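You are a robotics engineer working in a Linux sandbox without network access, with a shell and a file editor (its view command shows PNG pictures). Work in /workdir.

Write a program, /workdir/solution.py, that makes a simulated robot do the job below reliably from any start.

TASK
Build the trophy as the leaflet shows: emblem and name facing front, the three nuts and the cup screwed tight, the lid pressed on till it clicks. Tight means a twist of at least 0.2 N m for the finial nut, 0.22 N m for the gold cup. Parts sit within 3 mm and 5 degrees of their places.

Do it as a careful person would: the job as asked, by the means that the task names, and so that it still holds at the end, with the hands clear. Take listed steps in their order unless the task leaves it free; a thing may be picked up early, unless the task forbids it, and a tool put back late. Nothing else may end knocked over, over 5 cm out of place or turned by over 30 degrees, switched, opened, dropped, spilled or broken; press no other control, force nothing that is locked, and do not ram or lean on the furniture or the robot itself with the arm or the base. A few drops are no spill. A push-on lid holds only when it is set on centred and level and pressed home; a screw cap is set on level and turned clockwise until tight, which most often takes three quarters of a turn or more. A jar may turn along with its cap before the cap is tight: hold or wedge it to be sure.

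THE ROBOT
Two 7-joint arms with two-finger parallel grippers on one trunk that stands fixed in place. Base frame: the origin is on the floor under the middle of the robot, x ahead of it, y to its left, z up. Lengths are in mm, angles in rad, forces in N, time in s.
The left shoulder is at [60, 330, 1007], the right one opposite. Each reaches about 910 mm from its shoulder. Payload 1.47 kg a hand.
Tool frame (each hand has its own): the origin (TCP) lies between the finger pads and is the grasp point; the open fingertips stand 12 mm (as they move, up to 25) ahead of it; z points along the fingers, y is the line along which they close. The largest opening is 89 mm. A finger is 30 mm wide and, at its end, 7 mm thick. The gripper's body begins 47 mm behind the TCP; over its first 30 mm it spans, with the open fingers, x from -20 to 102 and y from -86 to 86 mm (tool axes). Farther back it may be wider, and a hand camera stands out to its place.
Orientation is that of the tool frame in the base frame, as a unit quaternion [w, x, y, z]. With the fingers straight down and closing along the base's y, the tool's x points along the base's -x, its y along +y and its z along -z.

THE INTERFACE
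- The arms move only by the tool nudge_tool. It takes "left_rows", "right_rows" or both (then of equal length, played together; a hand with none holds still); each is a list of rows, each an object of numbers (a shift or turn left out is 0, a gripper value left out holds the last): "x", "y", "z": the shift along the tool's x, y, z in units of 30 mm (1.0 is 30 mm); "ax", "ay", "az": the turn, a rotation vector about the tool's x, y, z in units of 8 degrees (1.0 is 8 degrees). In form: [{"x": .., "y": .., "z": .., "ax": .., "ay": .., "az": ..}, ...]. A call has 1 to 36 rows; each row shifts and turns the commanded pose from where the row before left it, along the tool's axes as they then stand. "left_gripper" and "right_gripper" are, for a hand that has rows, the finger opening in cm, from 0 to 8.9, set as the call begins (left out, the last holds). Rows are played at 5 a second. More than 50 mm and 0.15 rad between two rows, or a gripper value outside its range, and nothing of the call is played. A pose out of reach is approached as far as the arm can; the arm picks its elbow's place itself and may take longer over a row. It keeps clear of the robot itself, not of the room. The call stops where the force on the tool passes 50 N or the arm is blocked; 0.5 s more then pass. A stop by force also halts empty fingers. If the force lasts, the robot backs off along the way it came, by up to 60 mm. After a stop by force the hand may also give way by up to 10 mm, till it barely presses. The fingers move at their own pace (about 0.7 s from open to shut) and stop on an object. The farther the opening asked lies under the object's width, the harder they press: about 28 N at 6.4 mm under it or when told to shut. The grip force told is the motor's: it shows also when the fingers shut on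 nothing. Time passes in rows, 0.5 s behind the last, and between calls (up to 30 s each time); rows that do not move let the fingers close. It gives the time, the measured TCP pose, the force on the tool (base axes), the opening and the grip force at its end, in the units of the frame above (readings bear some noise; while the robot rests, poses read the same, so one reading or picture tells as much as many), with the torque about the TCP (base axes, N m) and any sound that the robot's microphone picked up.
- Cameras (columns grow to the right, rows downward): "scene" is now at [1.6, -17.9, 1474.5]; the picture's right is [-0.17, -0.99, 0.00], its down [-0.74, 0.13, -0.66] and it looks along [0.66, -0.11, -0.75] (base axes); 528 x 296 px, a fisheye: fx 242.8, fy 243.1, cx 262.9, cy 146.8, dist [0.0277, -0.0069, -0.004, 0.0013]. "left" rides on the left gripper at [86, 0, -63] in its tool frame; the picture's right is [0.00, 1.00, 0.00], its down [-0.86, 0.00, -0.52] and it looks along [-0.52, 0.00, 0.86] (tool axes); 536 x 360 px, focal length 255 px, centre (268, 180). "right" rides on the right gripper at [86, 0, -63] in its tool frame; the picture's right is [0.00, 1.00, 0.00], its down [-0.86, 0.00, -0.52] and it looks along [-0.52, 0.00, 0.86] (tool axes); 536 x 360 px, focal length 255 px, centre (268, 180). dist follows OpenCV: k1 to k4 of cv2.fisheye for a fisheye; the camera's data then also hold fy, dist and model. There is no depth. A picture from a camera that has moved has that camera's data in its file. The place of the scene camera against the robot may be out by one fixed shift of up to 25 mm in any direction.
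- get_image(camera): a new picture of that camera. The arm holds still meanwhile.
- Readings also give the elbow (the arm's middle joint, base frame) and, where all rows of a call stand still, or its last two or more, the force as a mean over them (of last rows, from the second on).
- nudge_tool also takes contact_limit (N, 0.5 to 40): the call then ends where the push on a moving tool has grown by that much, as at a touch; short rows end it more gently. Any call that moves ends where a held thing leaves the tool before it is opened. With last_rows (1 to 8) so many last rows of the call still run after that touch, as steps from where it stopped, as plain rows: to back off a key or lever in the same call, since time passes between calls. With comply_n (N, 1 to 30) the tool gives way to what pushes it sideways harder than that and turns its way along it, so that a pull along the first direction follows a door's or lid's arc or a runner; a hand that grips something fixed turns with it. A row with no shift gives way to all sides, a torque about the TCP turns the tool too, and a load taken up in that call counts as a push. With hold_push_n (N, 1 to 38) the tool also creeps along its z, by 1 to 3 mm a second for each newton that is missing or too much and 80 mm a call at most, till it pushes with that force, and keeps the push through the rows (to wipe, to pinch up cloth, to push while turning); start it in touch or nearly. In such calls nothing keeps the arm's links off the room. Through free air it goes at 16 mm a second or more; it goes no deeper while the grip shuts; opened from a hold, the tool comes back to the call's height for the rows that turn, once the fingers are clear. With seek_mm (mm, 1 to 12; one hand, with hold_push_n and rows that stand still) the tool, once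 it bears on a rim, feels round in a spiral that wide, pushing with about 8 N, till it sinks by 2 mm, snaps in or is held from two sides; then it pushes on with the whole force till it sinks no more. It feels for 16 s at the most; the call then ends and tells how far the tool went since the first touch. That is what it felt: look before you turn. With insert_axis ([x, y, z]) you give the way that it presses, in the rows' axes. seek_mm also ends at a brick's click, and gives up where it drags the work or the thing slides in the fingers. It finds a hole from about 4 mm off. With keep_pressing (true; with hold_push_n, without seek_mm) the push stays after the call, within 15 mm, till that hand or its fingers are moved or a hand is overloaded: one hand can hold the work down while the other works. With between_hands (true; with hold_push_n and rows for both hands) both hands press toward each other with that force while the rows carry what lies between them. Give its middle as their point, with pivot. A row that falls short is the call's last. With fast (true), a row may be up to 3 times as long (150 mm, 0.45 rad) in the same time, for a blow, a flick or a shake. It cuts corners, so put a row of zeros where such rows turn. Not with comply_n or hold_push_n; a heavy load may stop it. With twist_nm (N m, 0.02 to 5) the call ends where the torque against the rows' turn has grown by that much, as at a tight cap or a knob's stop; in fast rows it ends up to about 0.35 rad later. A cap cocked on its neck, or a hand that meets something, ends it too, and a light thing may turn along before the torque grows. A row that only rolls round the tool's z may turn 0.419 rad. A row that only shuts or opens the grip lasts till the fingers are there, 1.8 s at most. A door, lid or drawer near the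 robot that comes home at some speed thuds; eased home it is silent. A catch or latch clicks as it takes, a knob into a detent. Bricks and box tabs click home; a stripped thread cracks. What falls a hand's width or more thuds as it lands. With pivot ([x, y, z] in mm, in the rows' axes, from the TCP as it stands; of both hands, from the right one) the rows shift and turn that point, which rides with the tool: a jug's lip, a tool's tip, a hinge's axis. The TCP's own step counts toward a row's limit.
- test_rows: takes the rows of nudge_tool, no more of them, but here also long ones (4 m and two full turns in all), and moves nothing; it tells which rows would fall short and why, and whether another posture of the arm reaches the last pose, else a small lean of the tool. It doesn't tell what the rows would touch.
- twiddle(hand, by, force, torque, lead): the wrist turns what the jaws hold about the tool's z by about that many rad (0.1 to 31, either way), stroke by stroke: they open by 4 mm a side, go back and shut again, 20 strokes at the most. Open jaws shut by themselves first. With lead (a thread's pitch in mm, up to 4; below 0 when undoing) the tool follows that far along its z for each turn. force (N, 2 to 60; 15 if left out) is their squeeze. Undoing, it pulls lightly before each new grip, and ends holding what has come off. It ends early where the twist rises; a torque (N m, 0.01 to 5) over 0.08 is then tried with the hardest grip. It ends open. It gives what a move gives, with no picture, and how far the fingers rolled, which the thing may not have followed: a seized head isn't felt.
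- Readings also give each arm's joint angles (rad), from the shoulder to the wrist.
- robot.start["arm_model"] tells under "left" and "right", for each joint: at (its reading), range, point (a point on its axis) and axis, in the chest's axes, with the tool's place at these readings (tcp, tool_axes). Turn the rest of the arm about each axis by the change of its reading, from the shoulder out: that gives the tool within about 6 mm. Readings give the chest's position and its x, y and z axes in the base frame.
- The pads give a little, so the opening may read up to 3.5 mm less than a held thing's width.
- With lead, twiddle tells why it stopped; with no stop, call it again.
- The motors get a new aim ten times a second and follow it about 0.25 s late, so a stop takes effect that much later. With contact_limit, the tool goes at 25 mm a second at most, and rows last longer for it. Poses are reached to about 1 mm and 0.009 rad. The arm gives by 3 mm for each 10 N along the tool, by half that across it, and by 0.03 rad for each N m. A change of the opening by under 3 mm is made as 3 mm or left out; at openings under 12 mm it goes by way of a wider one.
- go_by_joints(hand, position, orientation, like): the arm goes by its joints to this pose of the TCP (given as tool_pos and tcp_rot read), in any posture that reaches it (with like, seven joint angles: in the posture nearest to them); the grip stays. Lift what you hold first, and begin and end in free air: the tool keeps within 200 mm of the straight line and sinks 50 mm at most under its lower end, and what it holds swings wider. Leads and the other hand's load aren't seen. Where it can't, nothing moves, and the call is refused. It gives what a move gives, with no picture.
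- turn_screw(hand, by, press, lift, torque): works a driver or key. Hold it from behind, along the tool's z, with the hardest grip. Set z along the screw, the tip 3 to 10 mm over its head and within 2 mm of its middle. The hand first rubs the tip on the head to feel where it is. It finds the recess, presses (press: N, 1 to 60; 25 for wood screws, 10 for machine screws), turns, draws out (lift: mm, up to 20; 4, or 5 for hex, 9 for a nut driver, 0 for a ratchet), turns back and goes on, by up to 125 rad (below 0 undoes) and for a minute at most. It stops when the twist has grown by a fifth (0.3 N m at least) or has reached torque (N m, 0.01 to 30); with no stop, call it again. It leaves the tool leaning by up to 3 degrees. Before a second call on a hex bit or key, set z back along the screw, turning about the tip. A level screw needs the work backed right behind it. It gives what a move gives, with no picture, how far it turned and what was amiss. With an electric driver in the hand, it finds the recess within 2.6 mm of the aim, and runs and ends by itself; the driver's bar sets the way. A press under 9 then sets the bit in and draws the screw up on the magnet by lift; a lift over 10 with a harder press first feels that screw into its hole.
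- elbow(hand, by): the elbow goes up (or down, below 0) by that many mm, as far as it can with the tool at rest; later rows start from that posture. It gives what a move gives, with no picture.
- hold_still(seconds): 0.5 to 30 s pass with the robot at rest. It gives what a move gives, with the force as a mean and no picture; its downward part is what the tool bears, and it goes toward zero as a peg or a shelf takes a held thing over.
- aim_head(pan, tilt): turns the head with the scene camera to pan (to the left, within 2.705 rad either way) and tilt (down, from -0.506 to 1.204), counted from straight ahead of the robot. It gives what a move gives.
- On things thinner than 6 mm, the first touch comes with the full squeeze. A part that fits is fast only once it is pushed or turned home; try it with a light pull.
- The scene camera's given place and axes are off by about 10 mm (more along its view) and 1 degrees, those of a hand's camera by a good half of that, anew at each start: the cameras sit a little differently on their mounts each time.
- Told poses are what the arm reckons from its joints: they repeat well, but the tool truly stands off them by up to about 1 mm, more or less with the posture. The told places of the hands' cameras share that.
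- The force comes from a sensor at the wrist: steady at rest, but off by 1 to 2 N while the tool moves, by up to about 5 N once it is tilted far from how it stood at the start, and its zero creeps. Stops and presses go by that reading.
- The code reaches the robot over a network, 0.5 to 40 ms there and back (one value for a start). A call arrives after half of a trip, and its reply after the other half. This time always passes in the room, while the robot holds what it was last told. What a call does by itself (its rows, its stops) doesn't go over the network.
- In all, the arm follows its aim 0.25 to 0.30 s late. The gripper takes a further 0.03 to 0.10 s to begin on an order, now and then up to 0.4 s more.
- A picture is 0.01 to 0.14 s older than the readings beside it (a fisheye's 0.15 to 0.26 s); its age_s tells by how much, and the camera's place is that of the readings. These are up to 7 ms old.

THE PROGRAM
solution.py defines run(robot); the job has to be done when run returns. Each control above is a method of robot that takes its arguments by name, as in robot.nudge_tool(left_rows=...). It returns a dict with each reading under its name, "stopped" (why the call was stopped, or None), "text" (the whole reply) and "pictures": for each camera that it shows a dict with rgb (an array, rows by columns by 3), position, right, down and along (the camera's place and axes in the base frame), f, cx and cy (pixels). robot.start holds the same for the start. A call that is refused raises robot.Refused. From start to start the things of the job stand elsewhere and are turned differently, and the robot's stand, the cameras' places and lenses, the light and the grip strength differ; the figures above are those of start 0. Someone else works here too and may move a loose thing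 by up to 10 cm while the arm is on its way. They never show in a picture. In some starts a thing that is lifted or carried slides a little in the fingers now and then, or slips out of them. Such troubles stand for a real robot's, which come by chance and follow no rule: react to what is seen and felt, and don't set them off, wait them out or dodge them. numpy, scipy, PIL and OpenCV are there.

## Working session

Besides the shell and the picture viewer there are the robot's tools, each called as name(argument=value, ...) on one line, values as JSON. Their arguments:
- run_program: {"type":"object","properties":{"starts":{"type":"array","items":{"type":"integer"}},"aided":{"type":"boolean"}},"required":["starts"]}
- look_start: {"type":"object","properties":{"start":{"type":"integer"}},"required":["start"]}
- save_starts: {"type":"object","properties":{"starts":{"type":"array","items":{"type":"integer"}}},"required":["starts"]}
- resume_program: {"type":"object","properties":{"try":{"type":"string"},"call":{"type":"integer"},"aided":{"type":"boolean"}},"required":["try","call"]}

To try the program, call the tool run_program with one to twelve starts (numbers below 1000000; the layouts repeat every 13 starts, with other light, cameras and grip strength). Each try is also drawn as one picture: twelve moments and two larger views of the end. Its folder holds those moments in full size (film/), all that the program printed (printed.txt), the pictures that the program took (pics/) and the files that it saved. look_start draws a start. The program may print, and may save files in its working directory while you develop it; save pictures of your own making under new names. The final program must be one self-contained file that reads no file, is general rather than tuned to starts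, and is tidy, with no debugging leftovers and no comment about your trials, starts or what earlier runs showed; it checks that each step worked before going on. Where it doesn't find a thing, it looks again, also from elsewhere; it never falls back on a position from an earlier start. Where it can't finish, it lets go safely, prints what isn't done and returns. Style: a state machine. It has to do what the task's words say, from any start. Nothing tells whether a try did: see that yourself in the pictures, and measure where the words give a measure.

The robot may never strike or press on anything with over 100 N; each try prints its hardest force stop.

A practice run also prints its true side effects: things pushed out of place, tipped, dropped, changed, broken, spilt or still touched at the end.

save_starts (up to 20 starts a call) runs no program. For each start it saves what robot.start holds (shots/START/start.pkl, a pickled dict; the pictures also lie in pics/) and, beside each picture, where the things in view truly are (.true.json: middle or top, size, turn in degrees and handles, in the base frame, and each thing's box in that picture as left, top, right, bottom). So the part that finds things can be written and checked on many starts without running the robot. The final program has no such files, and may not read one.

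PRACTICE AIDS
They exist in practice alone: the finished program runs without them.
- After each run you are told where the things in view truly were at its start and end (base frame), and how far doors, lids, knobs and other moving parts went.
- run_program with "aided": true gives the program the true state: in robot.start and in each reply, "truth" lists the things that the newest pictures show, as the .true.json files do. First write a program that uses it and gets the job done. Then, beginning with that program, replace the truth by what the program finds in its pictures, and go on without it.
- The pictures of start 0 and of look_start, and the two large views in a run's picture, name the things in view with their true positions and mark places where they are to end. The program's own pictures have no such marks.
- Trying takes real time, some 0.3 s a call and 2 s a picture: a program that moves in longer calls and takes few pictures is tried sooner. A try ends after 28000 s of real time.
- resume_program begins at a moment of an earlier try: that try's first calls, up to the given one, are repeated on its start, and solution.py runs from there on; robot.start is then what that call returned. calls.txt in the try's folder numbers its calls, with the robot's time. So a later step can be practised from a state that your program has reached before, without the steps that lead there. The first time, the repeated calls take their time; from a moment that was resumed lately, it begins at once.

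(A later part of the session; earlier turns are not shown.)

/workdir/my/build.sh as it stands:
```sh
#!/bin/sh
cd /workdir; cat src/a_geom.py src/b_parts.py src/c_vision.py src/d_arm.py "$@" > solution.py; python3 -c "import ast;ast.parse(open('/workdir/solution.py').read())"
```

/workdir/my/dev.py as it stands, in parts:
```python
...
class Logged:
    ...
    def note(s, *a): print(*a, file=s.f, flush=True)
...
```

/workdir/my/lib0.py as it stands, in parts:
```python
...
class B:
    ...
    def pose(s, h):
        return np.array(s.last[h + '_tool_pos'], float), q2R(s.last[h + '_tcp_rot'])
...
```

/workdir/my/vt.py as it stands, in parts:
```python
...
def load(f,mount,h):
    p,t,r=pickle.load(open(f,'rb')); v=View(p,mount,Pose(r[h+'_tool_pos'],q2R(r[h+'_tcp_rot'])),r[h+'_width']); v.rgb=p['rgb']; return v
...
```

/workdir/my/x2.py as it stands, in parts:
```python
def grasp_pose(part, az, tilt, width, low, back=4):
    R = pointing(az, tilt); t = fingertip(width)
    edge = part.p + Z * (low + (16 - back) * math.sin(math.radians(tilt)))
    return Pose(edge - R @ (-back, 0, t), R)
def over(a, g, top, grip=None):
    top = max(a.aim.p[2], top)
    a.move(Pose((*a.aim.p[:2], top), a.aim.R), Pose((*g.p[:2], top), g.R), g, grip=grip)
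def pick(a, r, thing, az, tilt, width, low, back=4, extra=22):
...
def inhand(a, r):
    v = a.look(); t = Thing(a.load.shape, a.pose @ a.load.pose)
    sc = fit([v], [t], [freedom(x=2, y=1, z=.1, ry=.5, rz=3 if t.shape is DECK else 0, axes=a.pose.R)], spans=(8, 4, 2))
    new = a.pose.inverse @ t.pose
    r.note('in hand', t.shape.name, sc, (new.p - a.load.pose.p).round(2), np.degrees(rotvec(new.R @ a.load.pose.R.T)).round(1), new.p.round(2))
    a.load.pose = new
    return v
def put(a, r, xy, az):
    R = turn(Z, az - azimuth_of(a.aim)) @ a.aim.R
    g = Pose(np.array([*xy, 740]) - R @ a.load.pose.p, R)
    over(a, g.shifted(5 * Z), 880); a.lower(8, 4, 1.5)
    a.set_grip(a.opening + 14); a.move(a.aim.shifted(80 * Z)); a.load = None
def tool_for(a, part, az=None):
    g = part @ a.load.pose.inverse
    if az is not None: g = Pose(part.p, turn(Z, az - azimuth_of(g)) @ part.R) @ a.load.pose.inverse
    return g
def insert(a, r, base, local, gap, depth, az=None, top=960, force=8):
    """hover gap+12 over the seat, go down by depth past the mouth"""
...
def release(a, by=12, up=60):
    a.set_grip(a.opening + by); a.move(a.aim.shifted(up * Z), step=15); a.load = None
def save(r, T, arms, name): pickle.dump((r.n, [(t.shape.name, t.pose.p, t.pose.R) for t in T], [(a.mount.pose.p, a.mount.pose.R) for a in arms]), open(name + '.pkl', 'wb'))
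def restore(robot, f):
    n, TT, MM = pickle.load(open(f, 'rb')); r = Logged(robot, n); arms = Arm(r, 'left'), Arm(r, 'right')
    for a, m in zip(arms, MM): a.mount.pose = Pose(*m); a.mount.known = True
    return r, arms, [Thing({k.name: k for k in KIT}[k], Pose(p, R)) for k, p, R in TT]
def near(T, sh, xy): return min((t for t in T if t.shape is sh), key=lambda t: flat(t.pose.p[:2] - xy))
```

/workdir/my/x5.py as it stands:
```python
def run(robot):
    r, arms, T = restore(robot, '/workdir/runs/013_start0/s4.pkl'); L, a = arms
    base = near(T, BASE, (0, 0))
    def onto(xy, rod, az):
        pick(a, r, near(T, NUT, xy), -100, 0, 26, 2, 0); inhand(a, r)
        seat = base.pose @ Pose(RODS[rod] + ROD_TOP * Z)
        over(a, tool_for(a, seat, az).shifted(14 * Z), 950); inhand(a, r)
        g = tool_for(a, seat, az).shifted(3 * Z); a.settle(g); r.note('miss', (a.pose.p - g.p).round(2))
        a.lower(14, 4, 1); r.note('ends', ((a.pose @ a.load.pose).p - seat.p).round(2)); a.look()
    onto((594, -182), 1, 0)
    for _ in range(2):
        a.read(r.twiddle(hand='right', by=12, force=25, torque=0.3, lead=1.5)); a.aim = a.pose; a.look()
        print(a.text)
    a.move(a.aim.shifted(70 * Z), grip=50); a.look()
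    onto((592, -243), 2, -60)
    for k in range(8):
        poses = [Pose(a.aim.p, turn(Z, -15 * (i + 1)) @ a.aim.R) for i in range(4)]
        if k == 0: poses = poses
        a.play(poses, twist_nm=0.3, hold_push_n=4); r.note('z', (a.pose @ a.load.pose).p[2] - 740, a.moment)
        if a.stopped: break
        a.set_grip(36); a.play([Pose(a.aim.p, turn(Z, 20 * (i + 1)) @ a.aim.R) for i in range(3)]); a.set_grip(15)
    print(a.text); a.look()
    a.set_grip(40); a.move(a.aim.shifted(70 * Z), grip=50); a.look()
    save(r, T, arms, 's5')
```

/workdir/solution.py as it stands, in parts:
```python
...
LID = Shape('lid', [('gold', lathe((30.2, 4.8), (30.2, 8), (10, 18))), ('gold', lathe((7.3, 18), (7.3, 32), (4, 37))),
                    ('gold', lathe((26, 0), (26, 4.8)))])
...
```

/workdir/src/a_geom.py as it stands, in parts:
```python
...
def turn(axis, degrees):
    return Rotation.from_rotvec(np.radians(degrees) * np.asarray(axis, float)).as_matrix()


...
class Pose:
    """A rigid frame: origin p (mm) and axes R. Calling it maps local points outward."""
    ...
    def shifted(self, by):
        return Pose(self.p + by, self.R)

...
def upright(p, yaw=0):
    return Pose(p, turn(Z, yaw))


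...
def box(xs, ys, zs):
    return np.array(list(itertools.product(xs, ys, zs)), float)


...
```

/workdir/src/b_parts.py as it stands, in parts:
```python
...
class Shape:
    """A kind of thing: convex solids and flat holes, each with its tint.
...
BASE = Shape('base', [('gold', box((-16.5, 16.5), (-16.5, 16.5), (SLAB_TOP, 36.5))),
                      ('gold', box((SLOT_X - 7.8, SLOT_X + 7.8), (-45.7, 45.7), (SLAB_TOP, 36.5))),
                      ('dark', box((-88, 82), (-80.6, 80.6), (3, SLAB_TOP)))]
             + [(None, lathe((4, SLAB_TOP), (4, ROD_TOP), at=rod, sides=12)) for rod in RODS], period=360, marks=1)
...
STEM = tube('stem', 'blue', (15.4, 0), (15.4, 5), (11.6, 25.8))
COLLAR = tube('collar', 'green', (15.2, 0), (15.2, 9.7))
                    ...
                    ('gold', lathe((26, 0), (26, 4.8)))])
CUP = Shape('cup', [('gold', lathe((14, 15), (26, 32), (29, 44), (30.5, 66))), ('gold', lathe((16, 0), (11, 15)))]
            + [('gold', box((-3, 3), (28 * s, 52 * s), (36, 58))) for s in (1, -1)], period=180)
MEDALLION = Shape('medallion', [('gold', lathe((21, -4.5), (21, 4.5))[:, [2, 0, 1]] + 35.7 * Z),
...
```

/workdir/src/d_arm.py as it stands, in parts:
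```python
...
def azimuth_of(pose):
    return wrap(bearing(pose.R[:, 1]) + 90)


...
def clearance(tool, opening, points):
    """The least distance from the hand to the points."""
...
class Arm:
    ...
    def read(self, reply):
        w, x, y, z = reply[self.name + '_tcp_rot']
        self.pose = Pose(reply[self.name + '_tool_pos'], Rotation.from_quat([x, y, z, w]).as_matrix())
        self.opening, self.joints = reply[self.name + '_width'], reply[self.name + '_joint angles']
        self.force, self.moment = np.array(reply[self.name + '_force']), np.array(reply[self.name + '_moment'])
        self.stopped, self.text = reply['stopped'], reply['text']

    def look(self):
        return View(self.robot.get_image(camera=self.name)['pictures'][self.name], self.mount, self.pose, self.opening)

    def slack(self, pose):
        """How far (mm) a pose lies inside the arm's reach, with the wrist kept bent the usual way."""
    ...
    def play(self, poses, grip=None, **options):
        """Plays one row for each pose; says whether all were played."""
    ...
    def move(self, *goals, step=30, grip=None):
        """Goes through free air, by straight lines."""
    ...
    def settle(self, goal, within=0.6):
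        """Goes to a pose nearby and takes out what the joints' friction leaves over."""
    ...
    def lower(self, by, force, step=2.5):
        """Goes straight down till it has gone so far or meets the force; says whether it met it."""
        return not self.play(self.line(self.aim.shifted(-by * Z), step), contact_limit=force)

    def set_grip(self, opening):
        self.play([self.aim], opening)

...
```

View /workdir/my/v.png

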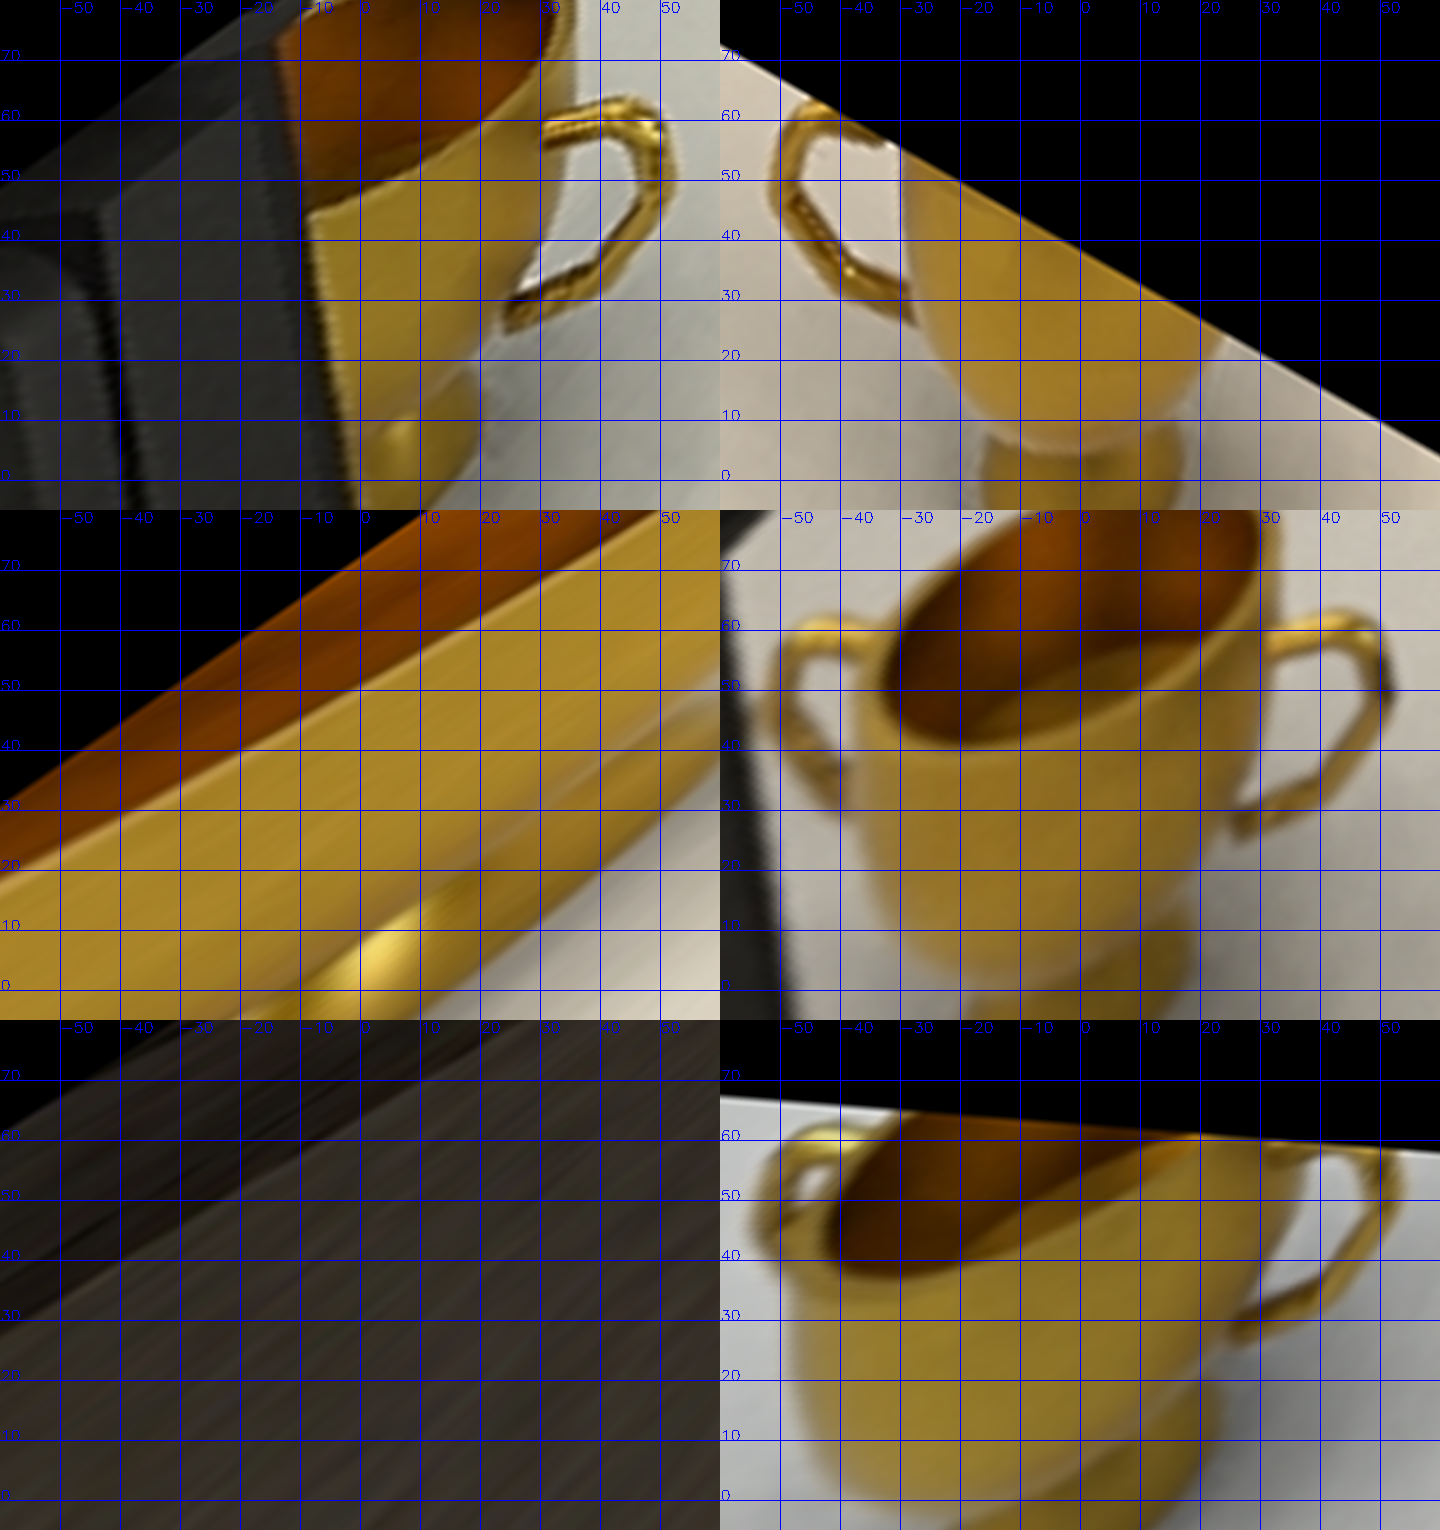

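```bash
cd /workdir; python3 - <<'E'
import pickle
s=pickle.load(open('shots/0/start.pkl','rb'))
for h in ('left','right'):
    m=s['arm_model'][h]
    print(type(m), list(m) if isinstance(m,dict) else len(m))
    print([(j['at'],j['range']) for j in (m['joints'] if isinstance(m,dict) else m)])
print([k for k in s])
E
python3 - <<'E'
import re
s=open('/workdir/src/b_parts.py').read()
s=s.replace("""            + [('gold', box((-3, 3), (28 * s, 52 * s), (36, 58))) for s in (1, -1)], period=180)""",
"""            + [('gold', np.array([(x, s * r, z) for x in (-2.5, 2.5) for r, z in HANDLE])) for s in (1, -1)], period=180)""")
s=s.replace("CUP = Shape(","HANDLE = (25, 25), (40, 31), (52, 47), (52, 54), (47, 62.5), (30, 60)\nCUP = Shape(")
open('/workdir/src/b_parts.py','w').write(s)
E
cat > my/x7.py <<'E'
def spin(a, deg, sink=0, wait=0, grip=None, rise=0, **o):
    n = math.ceil(abs(deg) / 23.5); s = a.aim
    poses = [s] * wait + [Pose(s.p - sink * (i + 1) / n * Z, turn(Z, deg * (i + 1) / n) @ s.R) for i in range(n)]
    return a.play(poses, grip, **o)
def run(robot):
    r, arms, T = restore(robot, '/workdir/runs/013_start0/s4.pkl'); L, a = arms
    base = near(T, BASE, (0, 0))
    pick(a, r, near(T, STEM, (612, -295)), -40, 8, 31, 1.5, 3); inhand(a, r)
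    insert(a, r, base, (0, 0, 147.5), 43.5, 46, 10, 990); release(a, 10, 70); a.look()
    pick(a, r, near(T, COLLAR, (675, -383)), -20, 8, 30, 1.5, 3); inhand(a, r)
    insert(a, r, base, (0, 0, 173.3), 17.7, 20, 10, 990); release(a, 10, 50); a.look()
    t = near(T, CUP, (862, -428)); az = t.pose.yaw - 58
    tilt = next(k for k in range(20, 50, 2) if a.slack(grasp_pose(t.pose, az, k, 61, 44, 6).shifted(55 * Z)) > 5)
    r.note('cup', tilt, clearance(grasp_pose(t.pose, az, tilt, 61, 44, 6), 80, t.skin))
    pick(a, r, t, az, tilt, 61, 44, 6, 19); inhand(a, r)
    yaw = (a.pose @ a.load.pose).yaw + (-70 - az); put(a, r, (680, -490), -70); t.pose = upright((680, -490, 740), yaw)
    pick(a, r, t, yaw + 90, 0, 61, 46, 0, 19); inhand(a, r)
    seat = base.pose @ Pose(191 * Z)
    over(a, tool_for(a, seat, 150).shifted(14 * Z), 1030); inhand(a, r)
    g = tool_for(a, seat, 150).shifted(3 * Z); a.settle(g); r.note('miss', (a.pose.p - g.p).round(2), a.joints)
    a.lower(14, 4, 1); r.note('ends', ((a.pose @ a.load.pose).p - seat.p).round(2)); a.look()
    a.play([a.aim.shifted(-Z)]); spin(a, -180, 0.6); spin(a, -180, 0.6); r.note(a.joints, a.text[-260:])
    s = a.aim; a.play([s.shifted(3 * Z)]); r.note('pull'); a.play([s.shifted(Z)])
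    for k in range(9):
        s = a.aim; up = s.shifted(22 * Z)
        a.play([s, s, s, up] + [Pose(up.p, turn(Z, 22.5 * (i + 1)) @ s.R) for i in range(16)] + [s], 80)
        if k == 0: a.look()
        if not spin(a, -360, 1.25, 3, 40, twist_nm=0.3): break
    r.note(azimuth_of(a.pose), a.moment, ((a.pose @ a.load.pose).p - seat.p).round(2))
    for k in range(3): spin(a, -1.5); r.note(azimuth_of(a.pose), a.moment)
    a.set_grip(80); a.move(a.aim.shifted(30 * Z)); a.look()
    spin(a, -azimuth_of(a.aim) if a.joints[6] * azimuth_of(a.aim) < 0 else 180); a.look()
    save(r, T, arms, 's7')
E
my/build.sh my/dev.py my/x2.py my/x7.py
```

```text
<class 'dict'> ['at', 'range', 'point', 'axis', 'slides', 'tcp', 'tool_axes']
Traceback (most recent call last):
  File "<stdin>", line 6, in <module>
KeyError: 'joints'
```

resume_program(try="013_start0", call=284)

```text
start 0: the program crashed; ended at 582 s after 80 calls; force stops 0; side effects: none; picture: runs/017_start0/film.png
truly, at the start (base frame, mm): gold ring middle [610.0, 43.0, 746.0], turned -80.0 degrees; gold ring middle [735.0, 105.0, 746.0], turned -94.0 degrees; blue column middle [805.0, 133.0, 775.0], turned -73.0 degrees; gold ring middle [643.0, 120.0, 746.0], turned -88.0 degrees; gold ring middle [604.0, 177.0, 746.0], turned -105.0 degrees; blue column middle [742.0, 160.0, 775.0], turned -92.0 degrees; gold ring middle [590.0, 259.0, 746.0], turned -96.0 degrees; gold ring middle [687.0, 255.0, 746.0], turned -69.0 degrees; green column middle [768.0, 261.0, 775.0], turned -88.0 degrees; emblem medallion middle [800.0, 346.0, 768.0], turned -120.0 degrees; name plate middle [665.0, 365.0, 763.0], turned -94.0 degrees; trophy deck middle [747.0, -228.0, 774.0], turned -83.0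 degrees; cup stem middle [612.0, -295.0, 753.0], turned -101.0 degrees; finial nut middle [596.0, -123.0, 753.0], turned -65.0 degrees; finial nut middle [594.0, -182.0, 753.0], turned -85.0 degrees; finial nut middle [592.0, -243.0, 753.0], turned -113.0 degrees
truly, at the end (base frame, mm): blue column middle [606.0, -2.0, 816.0], turned -106.0 degrees; emblem medallion middle [669.0, 279.0, 759.0], turned -95.0 degrees; name plate middle [562.0, -53.0, 786.0], turned -89.0 degrees; trophy deck middle [636.0, -52.0, 897.0], turned -89.0 degrees; cup stem middle [636.0, -52.0, 900.0], turned -51.0 degrees; green collar middle [636.0, -52.0, 918.0], turned -64.0 degrees; finial nut middle [594.0, -182.0, 753.0], turned -85.0 degrees; finial nut middle [592.0, -243.0, 753.0], turned -113.0 degrees; gold cup middle [636.0, -52.0, 960.0], turned 2.0 degrees; cup lid middle [746.0, -378.0, 758.0], turned -119.0 degrees; trophy base middle [633.0, -52.0, 811.0], turned -89.0 degrees; plate holder middle [666.0, 367.0, 747.0], turned -94.0 degrees
Traceback (most recent call last):
  File "solution.py", line 779, in run
    a.set_grip(80); a.move(a.aim.shifted(30 * Z)); a.look()
                    ~~~~~~^^^^^^^^^^^^^^^^^^^^^^^
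  File "solution.py", line 640, in move
    raise Trouble(f'the {self.name} arm was stopped on its way: {self.stopped or "out of reach"}')
<run_path>.Trouble: the right arm was stopped on its way: out of reach
```

```bash
cd /workdir; d=$(ls -d runs/* | tail -1); echo $d; cut -c1-210 $d/log.txt; grep -v -E "^(left|right)_|chest|head" $d/printed.txt | tail -25 | cut -c1-400
```

```text
runs/017_start0
285 nudge r rows=15 gripper=5.3 -> [611.4, -295.7, 822.9] F [0.1, 0.2, 0.0] Mz -0.03 w 52.8 j6 0.656 t 474.7  | 
286 picture right
relook stem [(0.8734177215189873, 79)] [0.45 0.24 0.  ] 0.0
287 nudge r rows=4 -> [611.8, -295.1, 776.1] F [0.2, 0.1, 0.0] Mz -0.02 w 52.8 j6 0.553 t 476.1  | 
288 nudge r rows=2 contact_limit=6 -> [611.5, -294.9, 767.7] F [0.0, 0.0, -0.3] Mz -0.01 w 52.8 j6 0.534 t 477.1  | 
289 nudge r rows=1 gripper=2.3 -> [611.4, -294.9, 767.7] F [0.0, 0.2, -0.5] Mz -0.01 w 30.8 j6 0.534 t 478.5  | 
290 nudge r rows=3 -> [611.6, -295.1, 807.9] F [-0.2, -0.1, -1.1] Mz -0.02 w 30.8 j6 0.623 t 479.7  | 
291 picture right
in hand stem [(0.9855072463768116, 69)] [0.14 0.5  0.03] [-0.  -0.1  0. ] [-2.45  0.27 27.64]
292 nudge r rows=17 -> [634.4, -51.2, 972.7] F [0.4, 0.0, -0.5] Mz -0.03 w 30.8 j6 1.108 t 483.7  | 
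293 picture right
in hand stem [(0.9420289855072463, 69)] [ 0.72 -0.1   0.05] [ 0.   0.5 -0. ] [-1.73  0.17 27.69]
base seen [(0.23790322580645162, 248)] [ 0.94 -0.6   0.  ] 0.05
294 nudge r rows=1 -> [634.7, -52.0, 960.5] F [0.0, -0.1, -0.4] Mz -0.02 w 30.8 j6 1.086 t 484.5  | 
295 nudge r rows=1 -> [634.3, -51.8, 961.3] F [0.2, 0.1, -0.5] Mz -0.02 w 30.8 j6 1.101 t 485.3  | 
miss [-0.17  0.49 -0.38]
296 nudge r rows=6 contact_limit=5 -> [634.3, -52.0, 952.4] F [0.0, 0.0, -0.5] Mz -0.03 w 30.8 j6 1.079 t 487.0  | 
297 nudge r rows=14 contact_limit=8 -> [634.3, -51.7, 914.3] F [-0.2, 0.0, 2.3] Mz -0.02 w 30.8 j6 0.977 t 490.4  | 
ends [-0.17  0.56 -0.88]
298 nudge r rows=1 gripper=4.08 -> [633.3, -52.4, 912.3] F [-0.1, 0.2, -0.2] Mz -0.02 w 40.7 j6 0.97 t 491.3  | 
299 nudge r rows=5 -> [633.6, -52.0, 982.9] F [-0.1, 0.3, -0.5] Mz -0.02 w 40.7 j6 1.15 t 492.9  | 
300 picture right
301 nudge r rows=19 gripper=5.2 -> [674.2, -383.4, 824.0] F [0.2, -0.3, 0.2] Mz -0.01 w 51.7 j6 0.73 t 497.5  | 
302 picture right
relook collar [(0.9027777777777778, 72)] [ 0.32 -0.13  0.  ] 0.0
303 nudge r rows=4 -> [674.4, -383.0, 776.0] F [-0.2, 0.0, -0.2] Mz -0.03 w 51.7 j6 0.634 t 498.9  | 
304 nudge r rows=1 -> [674.9, -383.0, 775.4] F [0.0, -0.1, -0.2] Mz -0.02 w 51.7 j6 0.634 t 499.7  | 
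305 nudge r rows=2 contact_limit=6 -> [674.7, -383.9, 767.6] F [-0.1, -0.1, -0.2] Mz -0.02 w 51.7 j6 0.618 t 500.6  | 
306 nudge r rows=1 gripper=2.2 -> [674.6, -383.8, 767.4] F [0.1, -0.1, -0.5] Mz -0.02 w 28.5 j6 0.618 t 502.3  | 
307 nudge r rows=3 -> [674.8, -382.9, 808.0] F [0.1, 0.2, -0.7] Mz -0.03 w 28.5 j6 0.698 t 503.4  | 
308 picture right
in hand collar [(0.5272727272727272, 55)] [-0.92  0.93  0.04] [ 0.   0.3 -0. ] [-3.81  0.22 27.3 ]
309 nudge r rows=20 -> [636.3, -51.5, 971.4] F [0.0, 0.1, -0.4] Mz -0.02 w 28.5 j6 1.126 t 508.2  | 
310 picture right
in hand collar [(1.0, 54)] [ 0.7  -0.03  0.04] [ 0.   0.5 -0. ] [-3.11  0.19 27.34]
base seen [(0.2581967213114754, 244)] [ 0.9  -0.41  0.  ] 0.04
311 nudge r rows=1 -> [635.3, -52.2, 960.8] F [-0.3, -0.2, 0.1] Mz -0.03 w 28.5 j6 1.115 t 509.0  | 
312 nudge r rows=1 -> [636.8, -51.7, 961.0] F [-0.2, 0.0, -0.4] Mz -0.02 w 28.5 j6 1.119 t 509.8  | 
313 nudge r rows=1 -> [635.9, -51.5, 960.9] F [-0.1, -0.1, -0.3] Mz -0.03 w 28.5 j6 1.108 t 510.5  | 
miss [-0.17  0.45 -0.61]
314 nudge r rows=6 contact_limit=5 -> [635.5, -52.0, 952.0] F [0.0, 0.0, -0.3] Mz -0.02 w 28.5 j6 1.086 t 512.3  | 
315 nudge r rows=5 contact_limit=8 -> [636.1, -51.6, 944.9] F [-0.5, 0.1, -0.2] Mz -0.02 w 28.5 j6 1.068 t 514.1 stopped in row 5 (right hand): the force on the tool changed by as much as was asked; the command
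ends [0.01 0.44 4.09]
316 nudge r rows=1 gripper=3.85 -> [636.1, -51.5, 945.0] F [-0.1, 0.0, -0.1] Mz -0.01 w 38.8 j6 1.068 t 515.0  | 
317 nudge r rows=4 -> [635.5, -52.2, 994.1] F [0.0, 0.0, -0.1] Mz -0.01 w 38.8 j6 1.197 t 516.5  | 
318 picture right
cup 32 9.574296467075328
319 nudge r rows=21 gripper=8.0 -> [858.0, -426.6, 868.0] F [-0.1, -0.2, 0.3] Mz 0.0 w 80.2 j6 0.712 t 521.8  | 
320 picture right
relook cup [(0.9796954314720813, 197)] [-0.98  0.39  0.  ] 20.78011290822049
321 nudge r rows=4 -> [856.3, -425.6, 818.1] F [-0.3, -0.1, -0.3] Mz 0.02 w 80.2 j6 0.628 t 523.2  | 
322 nudge r rows=1 -> [857.3, -424.7, 817.8] F [-0.4, -0.2, -0.4] Mz 0.02 w 80.2 j6 0.635 t 524.0  | 
323 nudge r rows=2 contact_limit=6 -> [857.4, -424.6, 810.1] F [-0.4, 0.1, -0.6] Mz -0.01 w 80.2 j6 0.625 t 524.9  | 
324 nudge r rows=1 gripper=5.3 -> [858.0, -425.0, 810.3] F [-0.3, 0.0, -0.2] Mz 0.0 w 60.8 j6 0.625 t 526.8  | 
325 nudge r rows=3 -> [857.1, -424.2, 849.8] F [-0.2, -0.1, -1.6] Mz 0.01 w 60.8 j6 0.682 t 528.1  | 
326 picture right
in hand cup [(0.9347826086956522, 184)] [-0.08  0.3   0.2 ] [ 0. -0.  0.] [-32.94  -0.11  62.58]
327 nudge r rows=12 -> [678.2, -485.5, 816.2] F [-0.3, -0.3, -1.4] Mz 0.01 w 60.8 j6 0.51 t 531.1  | 
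328 nudge r rows=6 contact_limit=4 -> [678.2, -485.7, 810.3] F [-0.5, -0.4, -0.2] Mz 0.04 w 60.8 j6 0.501 t 533.2 stopped in row 6 (right hand): the force on the tool changed by as much as was asked; the comman
329 nudge r rows=1 gripper=7.48 -> [678.2, -485.7, 810.3] F [-0.3, -0.3, -0.4] Mz 0.02 w 74.5 j6 0.501 t 534.1  | 
330 nudge r rows=3 -> [677.6, -485.0, 890.4] F [-0.5, -0.4, -0.7] Mz 0.03 w 74.5 j6 0.649 t 535.2  | 
331 nudge r rows=24 gripper=8.0 -> [679.7, -489.6, 862.1] F [-0.4, -0.1, 0.1] Mz -0.03 w 80.6 j6 1.08 t 540.6  | 
332 picture right
relook cup [(0.94, 200)] [ 0.3  -0.76  0.  ] -12.311695298828388
333 nudge r rows=4 -> [680.0, -491.0, 813.9] F [0.1, 0.0, -0.3] Mz -0.02 w 80.6 j6 0.981 t 542.0  | 
334 nudge r rows=2 contact_limit=6 -> [680.2, -490.8, 806.7] F [-0.1, -0.3, -0.1] Mz -0.02 w 80.6 j6 0.965 t 543.0  | 
335 nudge r rows=1 gripper=5.3 -> [680.2, -490.8, 806.7] F [-0.4, -0.2, -0.2] Mz -0.03 w 60.8 j6 0.965 t 544.6  | 
336 nudge r rows=3 -> [679.7, -490.5, 846.0] F [-0.2, -0.1, -1.6] Mz -0.02 w 60.8 j6 1.049 t 545.8  | 
337 picture right
in hand cup [(0.88125, 160)] [ 0.47  0.19 -0.16] [-0.   0.2 -0. ] [ 0.51  0.09 66.54]
338 nudge r rows=23 -> [637.7, -52.0, 1010.5] F [0.1, 0.1, -1.2] Mz -0.02 w 60.8 j6 1.485 t 551.2  | 
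339 picture right
in hand cup [(0.7672955974842768, 159)] [ 1.3  -0.27 -0.  ] [ 0.   0.5 -0. ] [ 1.81 -0.18 66.54]
340 nudge r rows=1 -> [637.6, -53.2, 999.5] F [0.0, 0.1, -1.4] Mz -0.02 w 60.8 j6 1.435 t 552.0  | 
341 nudge r rows=1 -> [637.8, -52.0, 1000.2] F [0.0, -0.2, -1.6] Mz -0.02 w 60.8 j6 1.438 t 552.8  | 
342 nudge r rows=1 -> [637.9, -52.0, 1000.7] F [-0.2, 0.0, -1.5] Mz -0.02 w 60.8 j6 1.442 t 553.5  | 
343 nudge r rows=1 -> [636.7, -52.8, 1000.1] F [0.1, 0.3, -1.5] Mz -0.03 w 60.8 j6 1.436 t 554.2  | 
miss [-0.51 -0.27 -0.45] [0.278, 0.63, 0.288, 1.089, -0.176, 1.436, -2.08]
344 nudge r rows=14 contact_limit=4 -> [636.1, -52.0, 994.7] F [-1.5, 0.4, -0.6] Mz 0.02 w 60.8 j6 1.415 t 556.5 stopped in row 9 (right hand): the force on the tool changed by as much as was asked; the command
ends [-1.05  0.41 -2.85]
345 picture right
346 nudge r rows=1 -> [636.4, -52.0, 994.8] F [-3.2, -0.2, 1.0] Mz 0.0 w 60.8 j6 1.421 t 557.3  | 
347 nudge r rows=8 -> [636.5, -52.3, 994.1] F [-3.5, 0.0, 2.2] Mz 0.03 w 60.8 j6 1.45 t 559.5  | 
348 nudge r rows=8 -> [636.1, -52.4, 993.3] F [-1.8, 0.1, 1.3] Mz -0.07 w 60.8 j6 1.892 t 562.2  | right hand out of reach, approached as far as the arm can: row 7 (row 7: joint 7 at its end (1 is at the should
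[1.08, 1.25, -1.789, 1.054, 1.384, 1.892, 3.063] s at the shoulder); short by 0.0 mm and 0.175 rad)
right joints allow a turn about the tool's z of: [0.0, -6.109]
chest position: [-0.0, -0.0, 1007.1]
chest axes: [[1.0, 0.0001, 0.0001], [-0.0001, 1.0, 0.0], [-0.0001, 0.0, 1.0]]
head pan, tilt: [-0.171, 0.843]
349 nudge r rows=1 -> [636.2, -52.2, 993.6] F [-0.3, 0.0, -3.2] Mz -0.02 w 60.8 j6 1.923 t 563.0  | 
pull
350 nudge r rows=1 -> [636.2, -52.2, 993.4] F [-1.0, 0.1, -2.3] Mz -0.04 w 60.8 j6 1.92 t 563.7  | 
351 nudge r rows=21 gripper=8.0 -> [636.4, -51.9, 1002.1] F [0.0, -0.2, -0.6] Mz -0.02 w 80.2 j6 2.039 t 565.2  | right hand out of reach, approached as far as the arm can: row 4 (row 4: joint 7 at its end (1 i
352 picture right
353 nudge r rows=19 twist_nm=0.3 gripper=4.0 -> [636.3, -51.7, 1002.3] F [-0.1, 0.1, -0.3] Mz -0.02 w 60.8 j6 2.037 t 567.1  | right hand out of reach, approached as far as the arm can: row 4 (row 4: joint 7 at
354 nudge r rows=21 gripper=8.0 -> [635.3, -51.7, 1006.3] F [-0.4, 0.1, -0.6] Mz -0.03 w 80.6 j6 2.042 t 568.6  | right hand out of reach, approached as far as the arm can: row 4 (row 4: joint 7 at its end (1 i
355 nudge r rows=19 twist_nm=0.3 gripper=4.0 -> [635.3, -51.7, 1006.1] F [-0.8, -0.4, -0.4] Mz -0.02 w 60.8 j6 2.042 t 570.4  | right hand out of reach, approached as far as the arm can: row 4 (row 4: joint 7 a
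356 nudge r rows=21 gripper=8.0 -> [635.3, -50.9, 1009.2] F [0.0, -0.2, -0.7] Mz -0.02 w 80.6 j6 2.044 t 572.0  | right hand out of reach, approached as far as the arm can: row 4 (row 4: joint 7 at its end (1 i
357 nudge r rows=19 twist_nm=0.3 gripper=4.0 -> [635.1, -51.2, 1009.5] F [0.7, -1.7, -0.1] Mz -0.05 w 60.8 j6 2.044 t 573.8  | right hand out of reach, approached as far as the arm can: row 4 (row 4: joint 7 at
358 nudge r rows=21 gripper=8.0 -> [633.9, -51.0, 1012.6] F [-0.1, 0.0, -0.7] Mz -0.02 w 80.6 j6 2.047 t 575.3  | right hand out of reach, approached as far as the arm can: row 4 (row 4: joint 7 at its end (1 i
359 nudge r rows=19 twist_nm=0.3 gripper=4.0 -> [633.9, -51.0, 1016.9] F [-0.1, 0.3, 5.0] Mz -0.03 w 40.3 j6 2.051 t 577.5  | right hand out of reach, approached as far as the arm can: row 4 (row 4: joint 7 at 
-176.5635619311779 [-0.04  0.04 -0.03] [-3.06  0.78 19.34]
360 nudge r rows=1 -> [633.9, -51.2, 1016.9] F [0.2, 0.9, 5.8] Mz -0.03 w 40.3 j6 2.051 t 578.2  | 
-176.44450061430803 [ 0.02  0.03 -0.03]
361 nudge r rows=1 -> [633.9, -51.3, 1016.9] F [0.2, 0.7, 6.0] Mz -0.03 w 40.3 j6 2.051 t 579.0  | 
-176.44450061430803 [ 0.04  0.04 -0.03]
362 nudge r rows=1 -> [633.9, -51.3, 1016.9] F [0.2, 0.8, 5.7] Mz -0.03 w 40.3 j6 2.051 t 579.7  | 
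-176.44450061430803 [ 0.02  0.05 -0.03]
363 nudge r rows=1 gripper=8.0 -> [633.7, -51.3, 1016.7] F [-0.6, 0.5, -0.6] Mz -0.03 w 80.6 j6 2.051 t 581.1  | 
364 nudge r rows=2 -> [633.8, -51.4, 1016.8] F [-0.2, 0.3, -0.5] Mz -0.03 w 80.6 j6 2.051 t 581.9  | right hand out of reach, approached as far as the arm can: row 1 (row 1: joint 7 at its end (1 is at the shou
Traceback (most recent call last):
  File "solution.py", line 779, in run
    a.set_grip(80); a.move(a.aim.shifted(30 * Z)); a.look()
                    ~~~~~~^^^^^^^^^^^^^^^^^^^^^^^
  File "solution.py", line 640, in move
    raise Trouble(f'the {self.name} arm was stopped on its way: {self.stopped or "out of reach"}')
<run_path>.Trouble: the right arm was stopped on its way: out of reach
```

```bash
cd /workdir; ls -l --time-style=full-iso runs/017_start0/{solution.py,p0*.pkl} | awk '{print substr($7,1,8), substr($9,18,5)}' | tr '\n' ';'; python3 - <<'E'
import pickle
s=pickle.load(open('shots/0/start.pkl','rb'))
print(s['arm_model']['right']['range'], s['arm_model']['left']['range']); print(list(s))
s=open('/workdir/my/x7.py').read()
i=s.index("    a.play([a.aim.shifted(-Z)]); spin")
s=s[:i].replace("seat, 150","seat, 170")+'''    a.play([a.aim.shifted(-Z)]); spin(a, -280, 1.0); r.note(a.joints)
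    s = a.aim; a.play([s.shifted(3 * Z)]); r.note('pull'); a.play([s.shifted(Z)])
    for k in range(12):
        s = a.aim; up = s.shifted(22 * Z)
        a.play([s, s, s, up] + [Pose(up.p, turn(Z, 22.5 * (i + 1)) @ s.R) for i in range(8)] + [Pose(s.p, turn(Z, 180) @ s.R)], 78)
        if not spin(a, -180, 0.625, 3, 40, twist_nm=0.3): break
    r.note(azimuth_of(a.pose), a.moment, ((a.pose @ a.load.pose).p - seat.p).round(2), a.joints)
    for k in range(3):
        spin(a, -1.5); r.note(azimuth_of(a.pose), a.moment)
        if a.moment[2] > .4: break
    a.set_grip(80); a.move(a.aim.shifted(30 * Z)); a.look(); a.load = None
    t = near(T, LID, (746, -378)); pick(a, r, t, -5, 8, 14.6, 19, 2); inhand(a, r)
    seat = base.pose @ Pose((183 + 66 - 4.8) * Z)
    over(a, tool_for(a, seat, 20).shifted(20 * Z), 1050); inhand(a, r)
    g = tool_for(a, seat, 20).shifted(8 * Z); a.settle(g); r.note('miss', (a.pose.p - g.p).round(2), a.joints)
    a.lower(14, 5, 1); r.note('ends', ((a.pose @ a.load.pose).p - seat.p).round(2)); a.look()
    for k in range(9):
        a.play([a.aim.shifted(-2 * Z)]); r.note('press', ((a.pose @ a.load.pose).p - seat.p).round(2))
        if 'click' in a.text or a.force[2] > 38: break
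    a.look(); a.play([a.pose.shifted(a.aim.p - a.pose.p + 2 * (k + 1) * Z)]); a.set_grip(40); a.move(a.aim.shifted(30 * Z)); a.look()
    save(r, T, arms, 's7')
'''
open('/workdir/my/x7.py','w').write(s)
E
my/build.sh my/dev.py my/x2.py my/x7.py
```

```text
03:51:47 0286_;03:51:57 0291_;03:52:05 0293_;03:52:38 0300_;03:52:44 0302_;03:52:54 0308_;03:53:08 0310_;03:53:51 0318_;03:53:56 0320_;03:54:07 0326_;03:54:26 0332_;03:54:35 0337_;03:54:49 0339_;03:55:30 0345_;03:58:16 0352_;03:51:42 oluti;[[-3.05433, 3.05433], [-2.02458, 2.05949], [-3.05433, 3.05433], [-0.05236, 3.15905], [-3.05433, 3.05433], [-1.65806, 3.10669], [-3.05433, 3.05433]] [[-3.05433, 3.05433], [-2.02458, 2.05949], [-3.05433, 3.05433], [-0.05236, 3.15905], [-3.05433, 3.05433], [-1.65806, 3.10669], [-3.05433, 3.05433]]
['stopped', 'text', 't', 'left_tool_pos', 'left_tcp_rot', 'left_force', 'left_moment', 'left_width', 'left_gripper_force', 'left_joint angles', 'left_elbow', 'right_tool_pos', 'right_tcp_rot', 'right_force', 'right_moment', 'right_width', 'right_gripper_force', 'right_joint angles', 'right_elbow', 'chest position', 'chest axes', 'head pan, tilt', 'pictures', 'arm_model']
```

resume_program(try="013_start0", call=284)

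```text
start 0: the program ran to its end; ended at 647 s after 109 calls; force stops 0; side effects: none; picture: runs/018_start0/film.png
truly, at the start (base frame, mm): gold ring middle [610.0, 43.0, 746.0], turned -80.0 degrees; gold ring middle [735.0, 105.0, 746.0], turned -94.0 degrees; blue column middle [805.0, 133.0, 775.0], turned -73.0 degrees; gold ring middle [643.0, 120.0, 746.0], turned -88.0 degrees; gold ring middle [604.0, 177.0, 746.0], turned -105.0 degrees; blue column middle [742.0, 160.0, 775.0], turned -92.0 degrees; gold ring middle [590.0, 259.0, 746.0], turned -96.0 degrees; gold ring middle [687.0, 255.0, 746.0], turned -69.0 degrees; green column middle [768.0, 261.0, 775.0], turned -88.0 degrees; emblem medallion middle [800.0, 346.0, 768.0], turned -120.0 degrees; name plate middle [665.0, 365.0, 763.0], turned -94.0 degrees; trophy deck middle [747.0, -228.0, 774.0], turned -83.0 degrees; cup stem middle [612.0, -295.0, 753.0], turned -101.0 degrees; finial nut middle [596.0, -123.0, 753.0], turned -65.0 degrees; finial nut middle [594.0, -182.0, 753.0], turned -85.0 degrees; finial nut middle [592.0, -243.0, 753.0], turned -113.0 degrees
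truly, at the end (base frame, mm): blue column middle [607.0, -103.0, 816.0], turned -88.0 degrees; blue column middle [606.0, -2.0, 816.0], turned -106.0 degrees; emblem medallion middle [669.0, 279.0, 759.0], turned -95.0 degrees; name plate middle [562.0, -53.0, 786.0], turned -89.0 degrees; trophy deck middle [636.0, -52.0, 897.0], turned -89.0 degrees; cup stem middle [637.0, -52.0, 900.0], turned -47.0 degrees; finial nut middle [600.0, -440.0, 753.0], turned -125.0 degrees; finial nut middle [594.0, -182.0, 753.0], turned -85.0 degrees; finial nut middle [592.0, -243.0, 753.0], turned -113.0 degrees; gold cup middle [636.0, -52.0, 956.0], turned 143.0 degrees; cup lid middle [637.0, -52.0, 1003.0], turned -95.0 degrees; trophy base middle [633.0, -52.0, 811.0], turned -89.0 degrees; plate holder middle [666.0, 367.0, 747.0], turned -94.0 degrees
```

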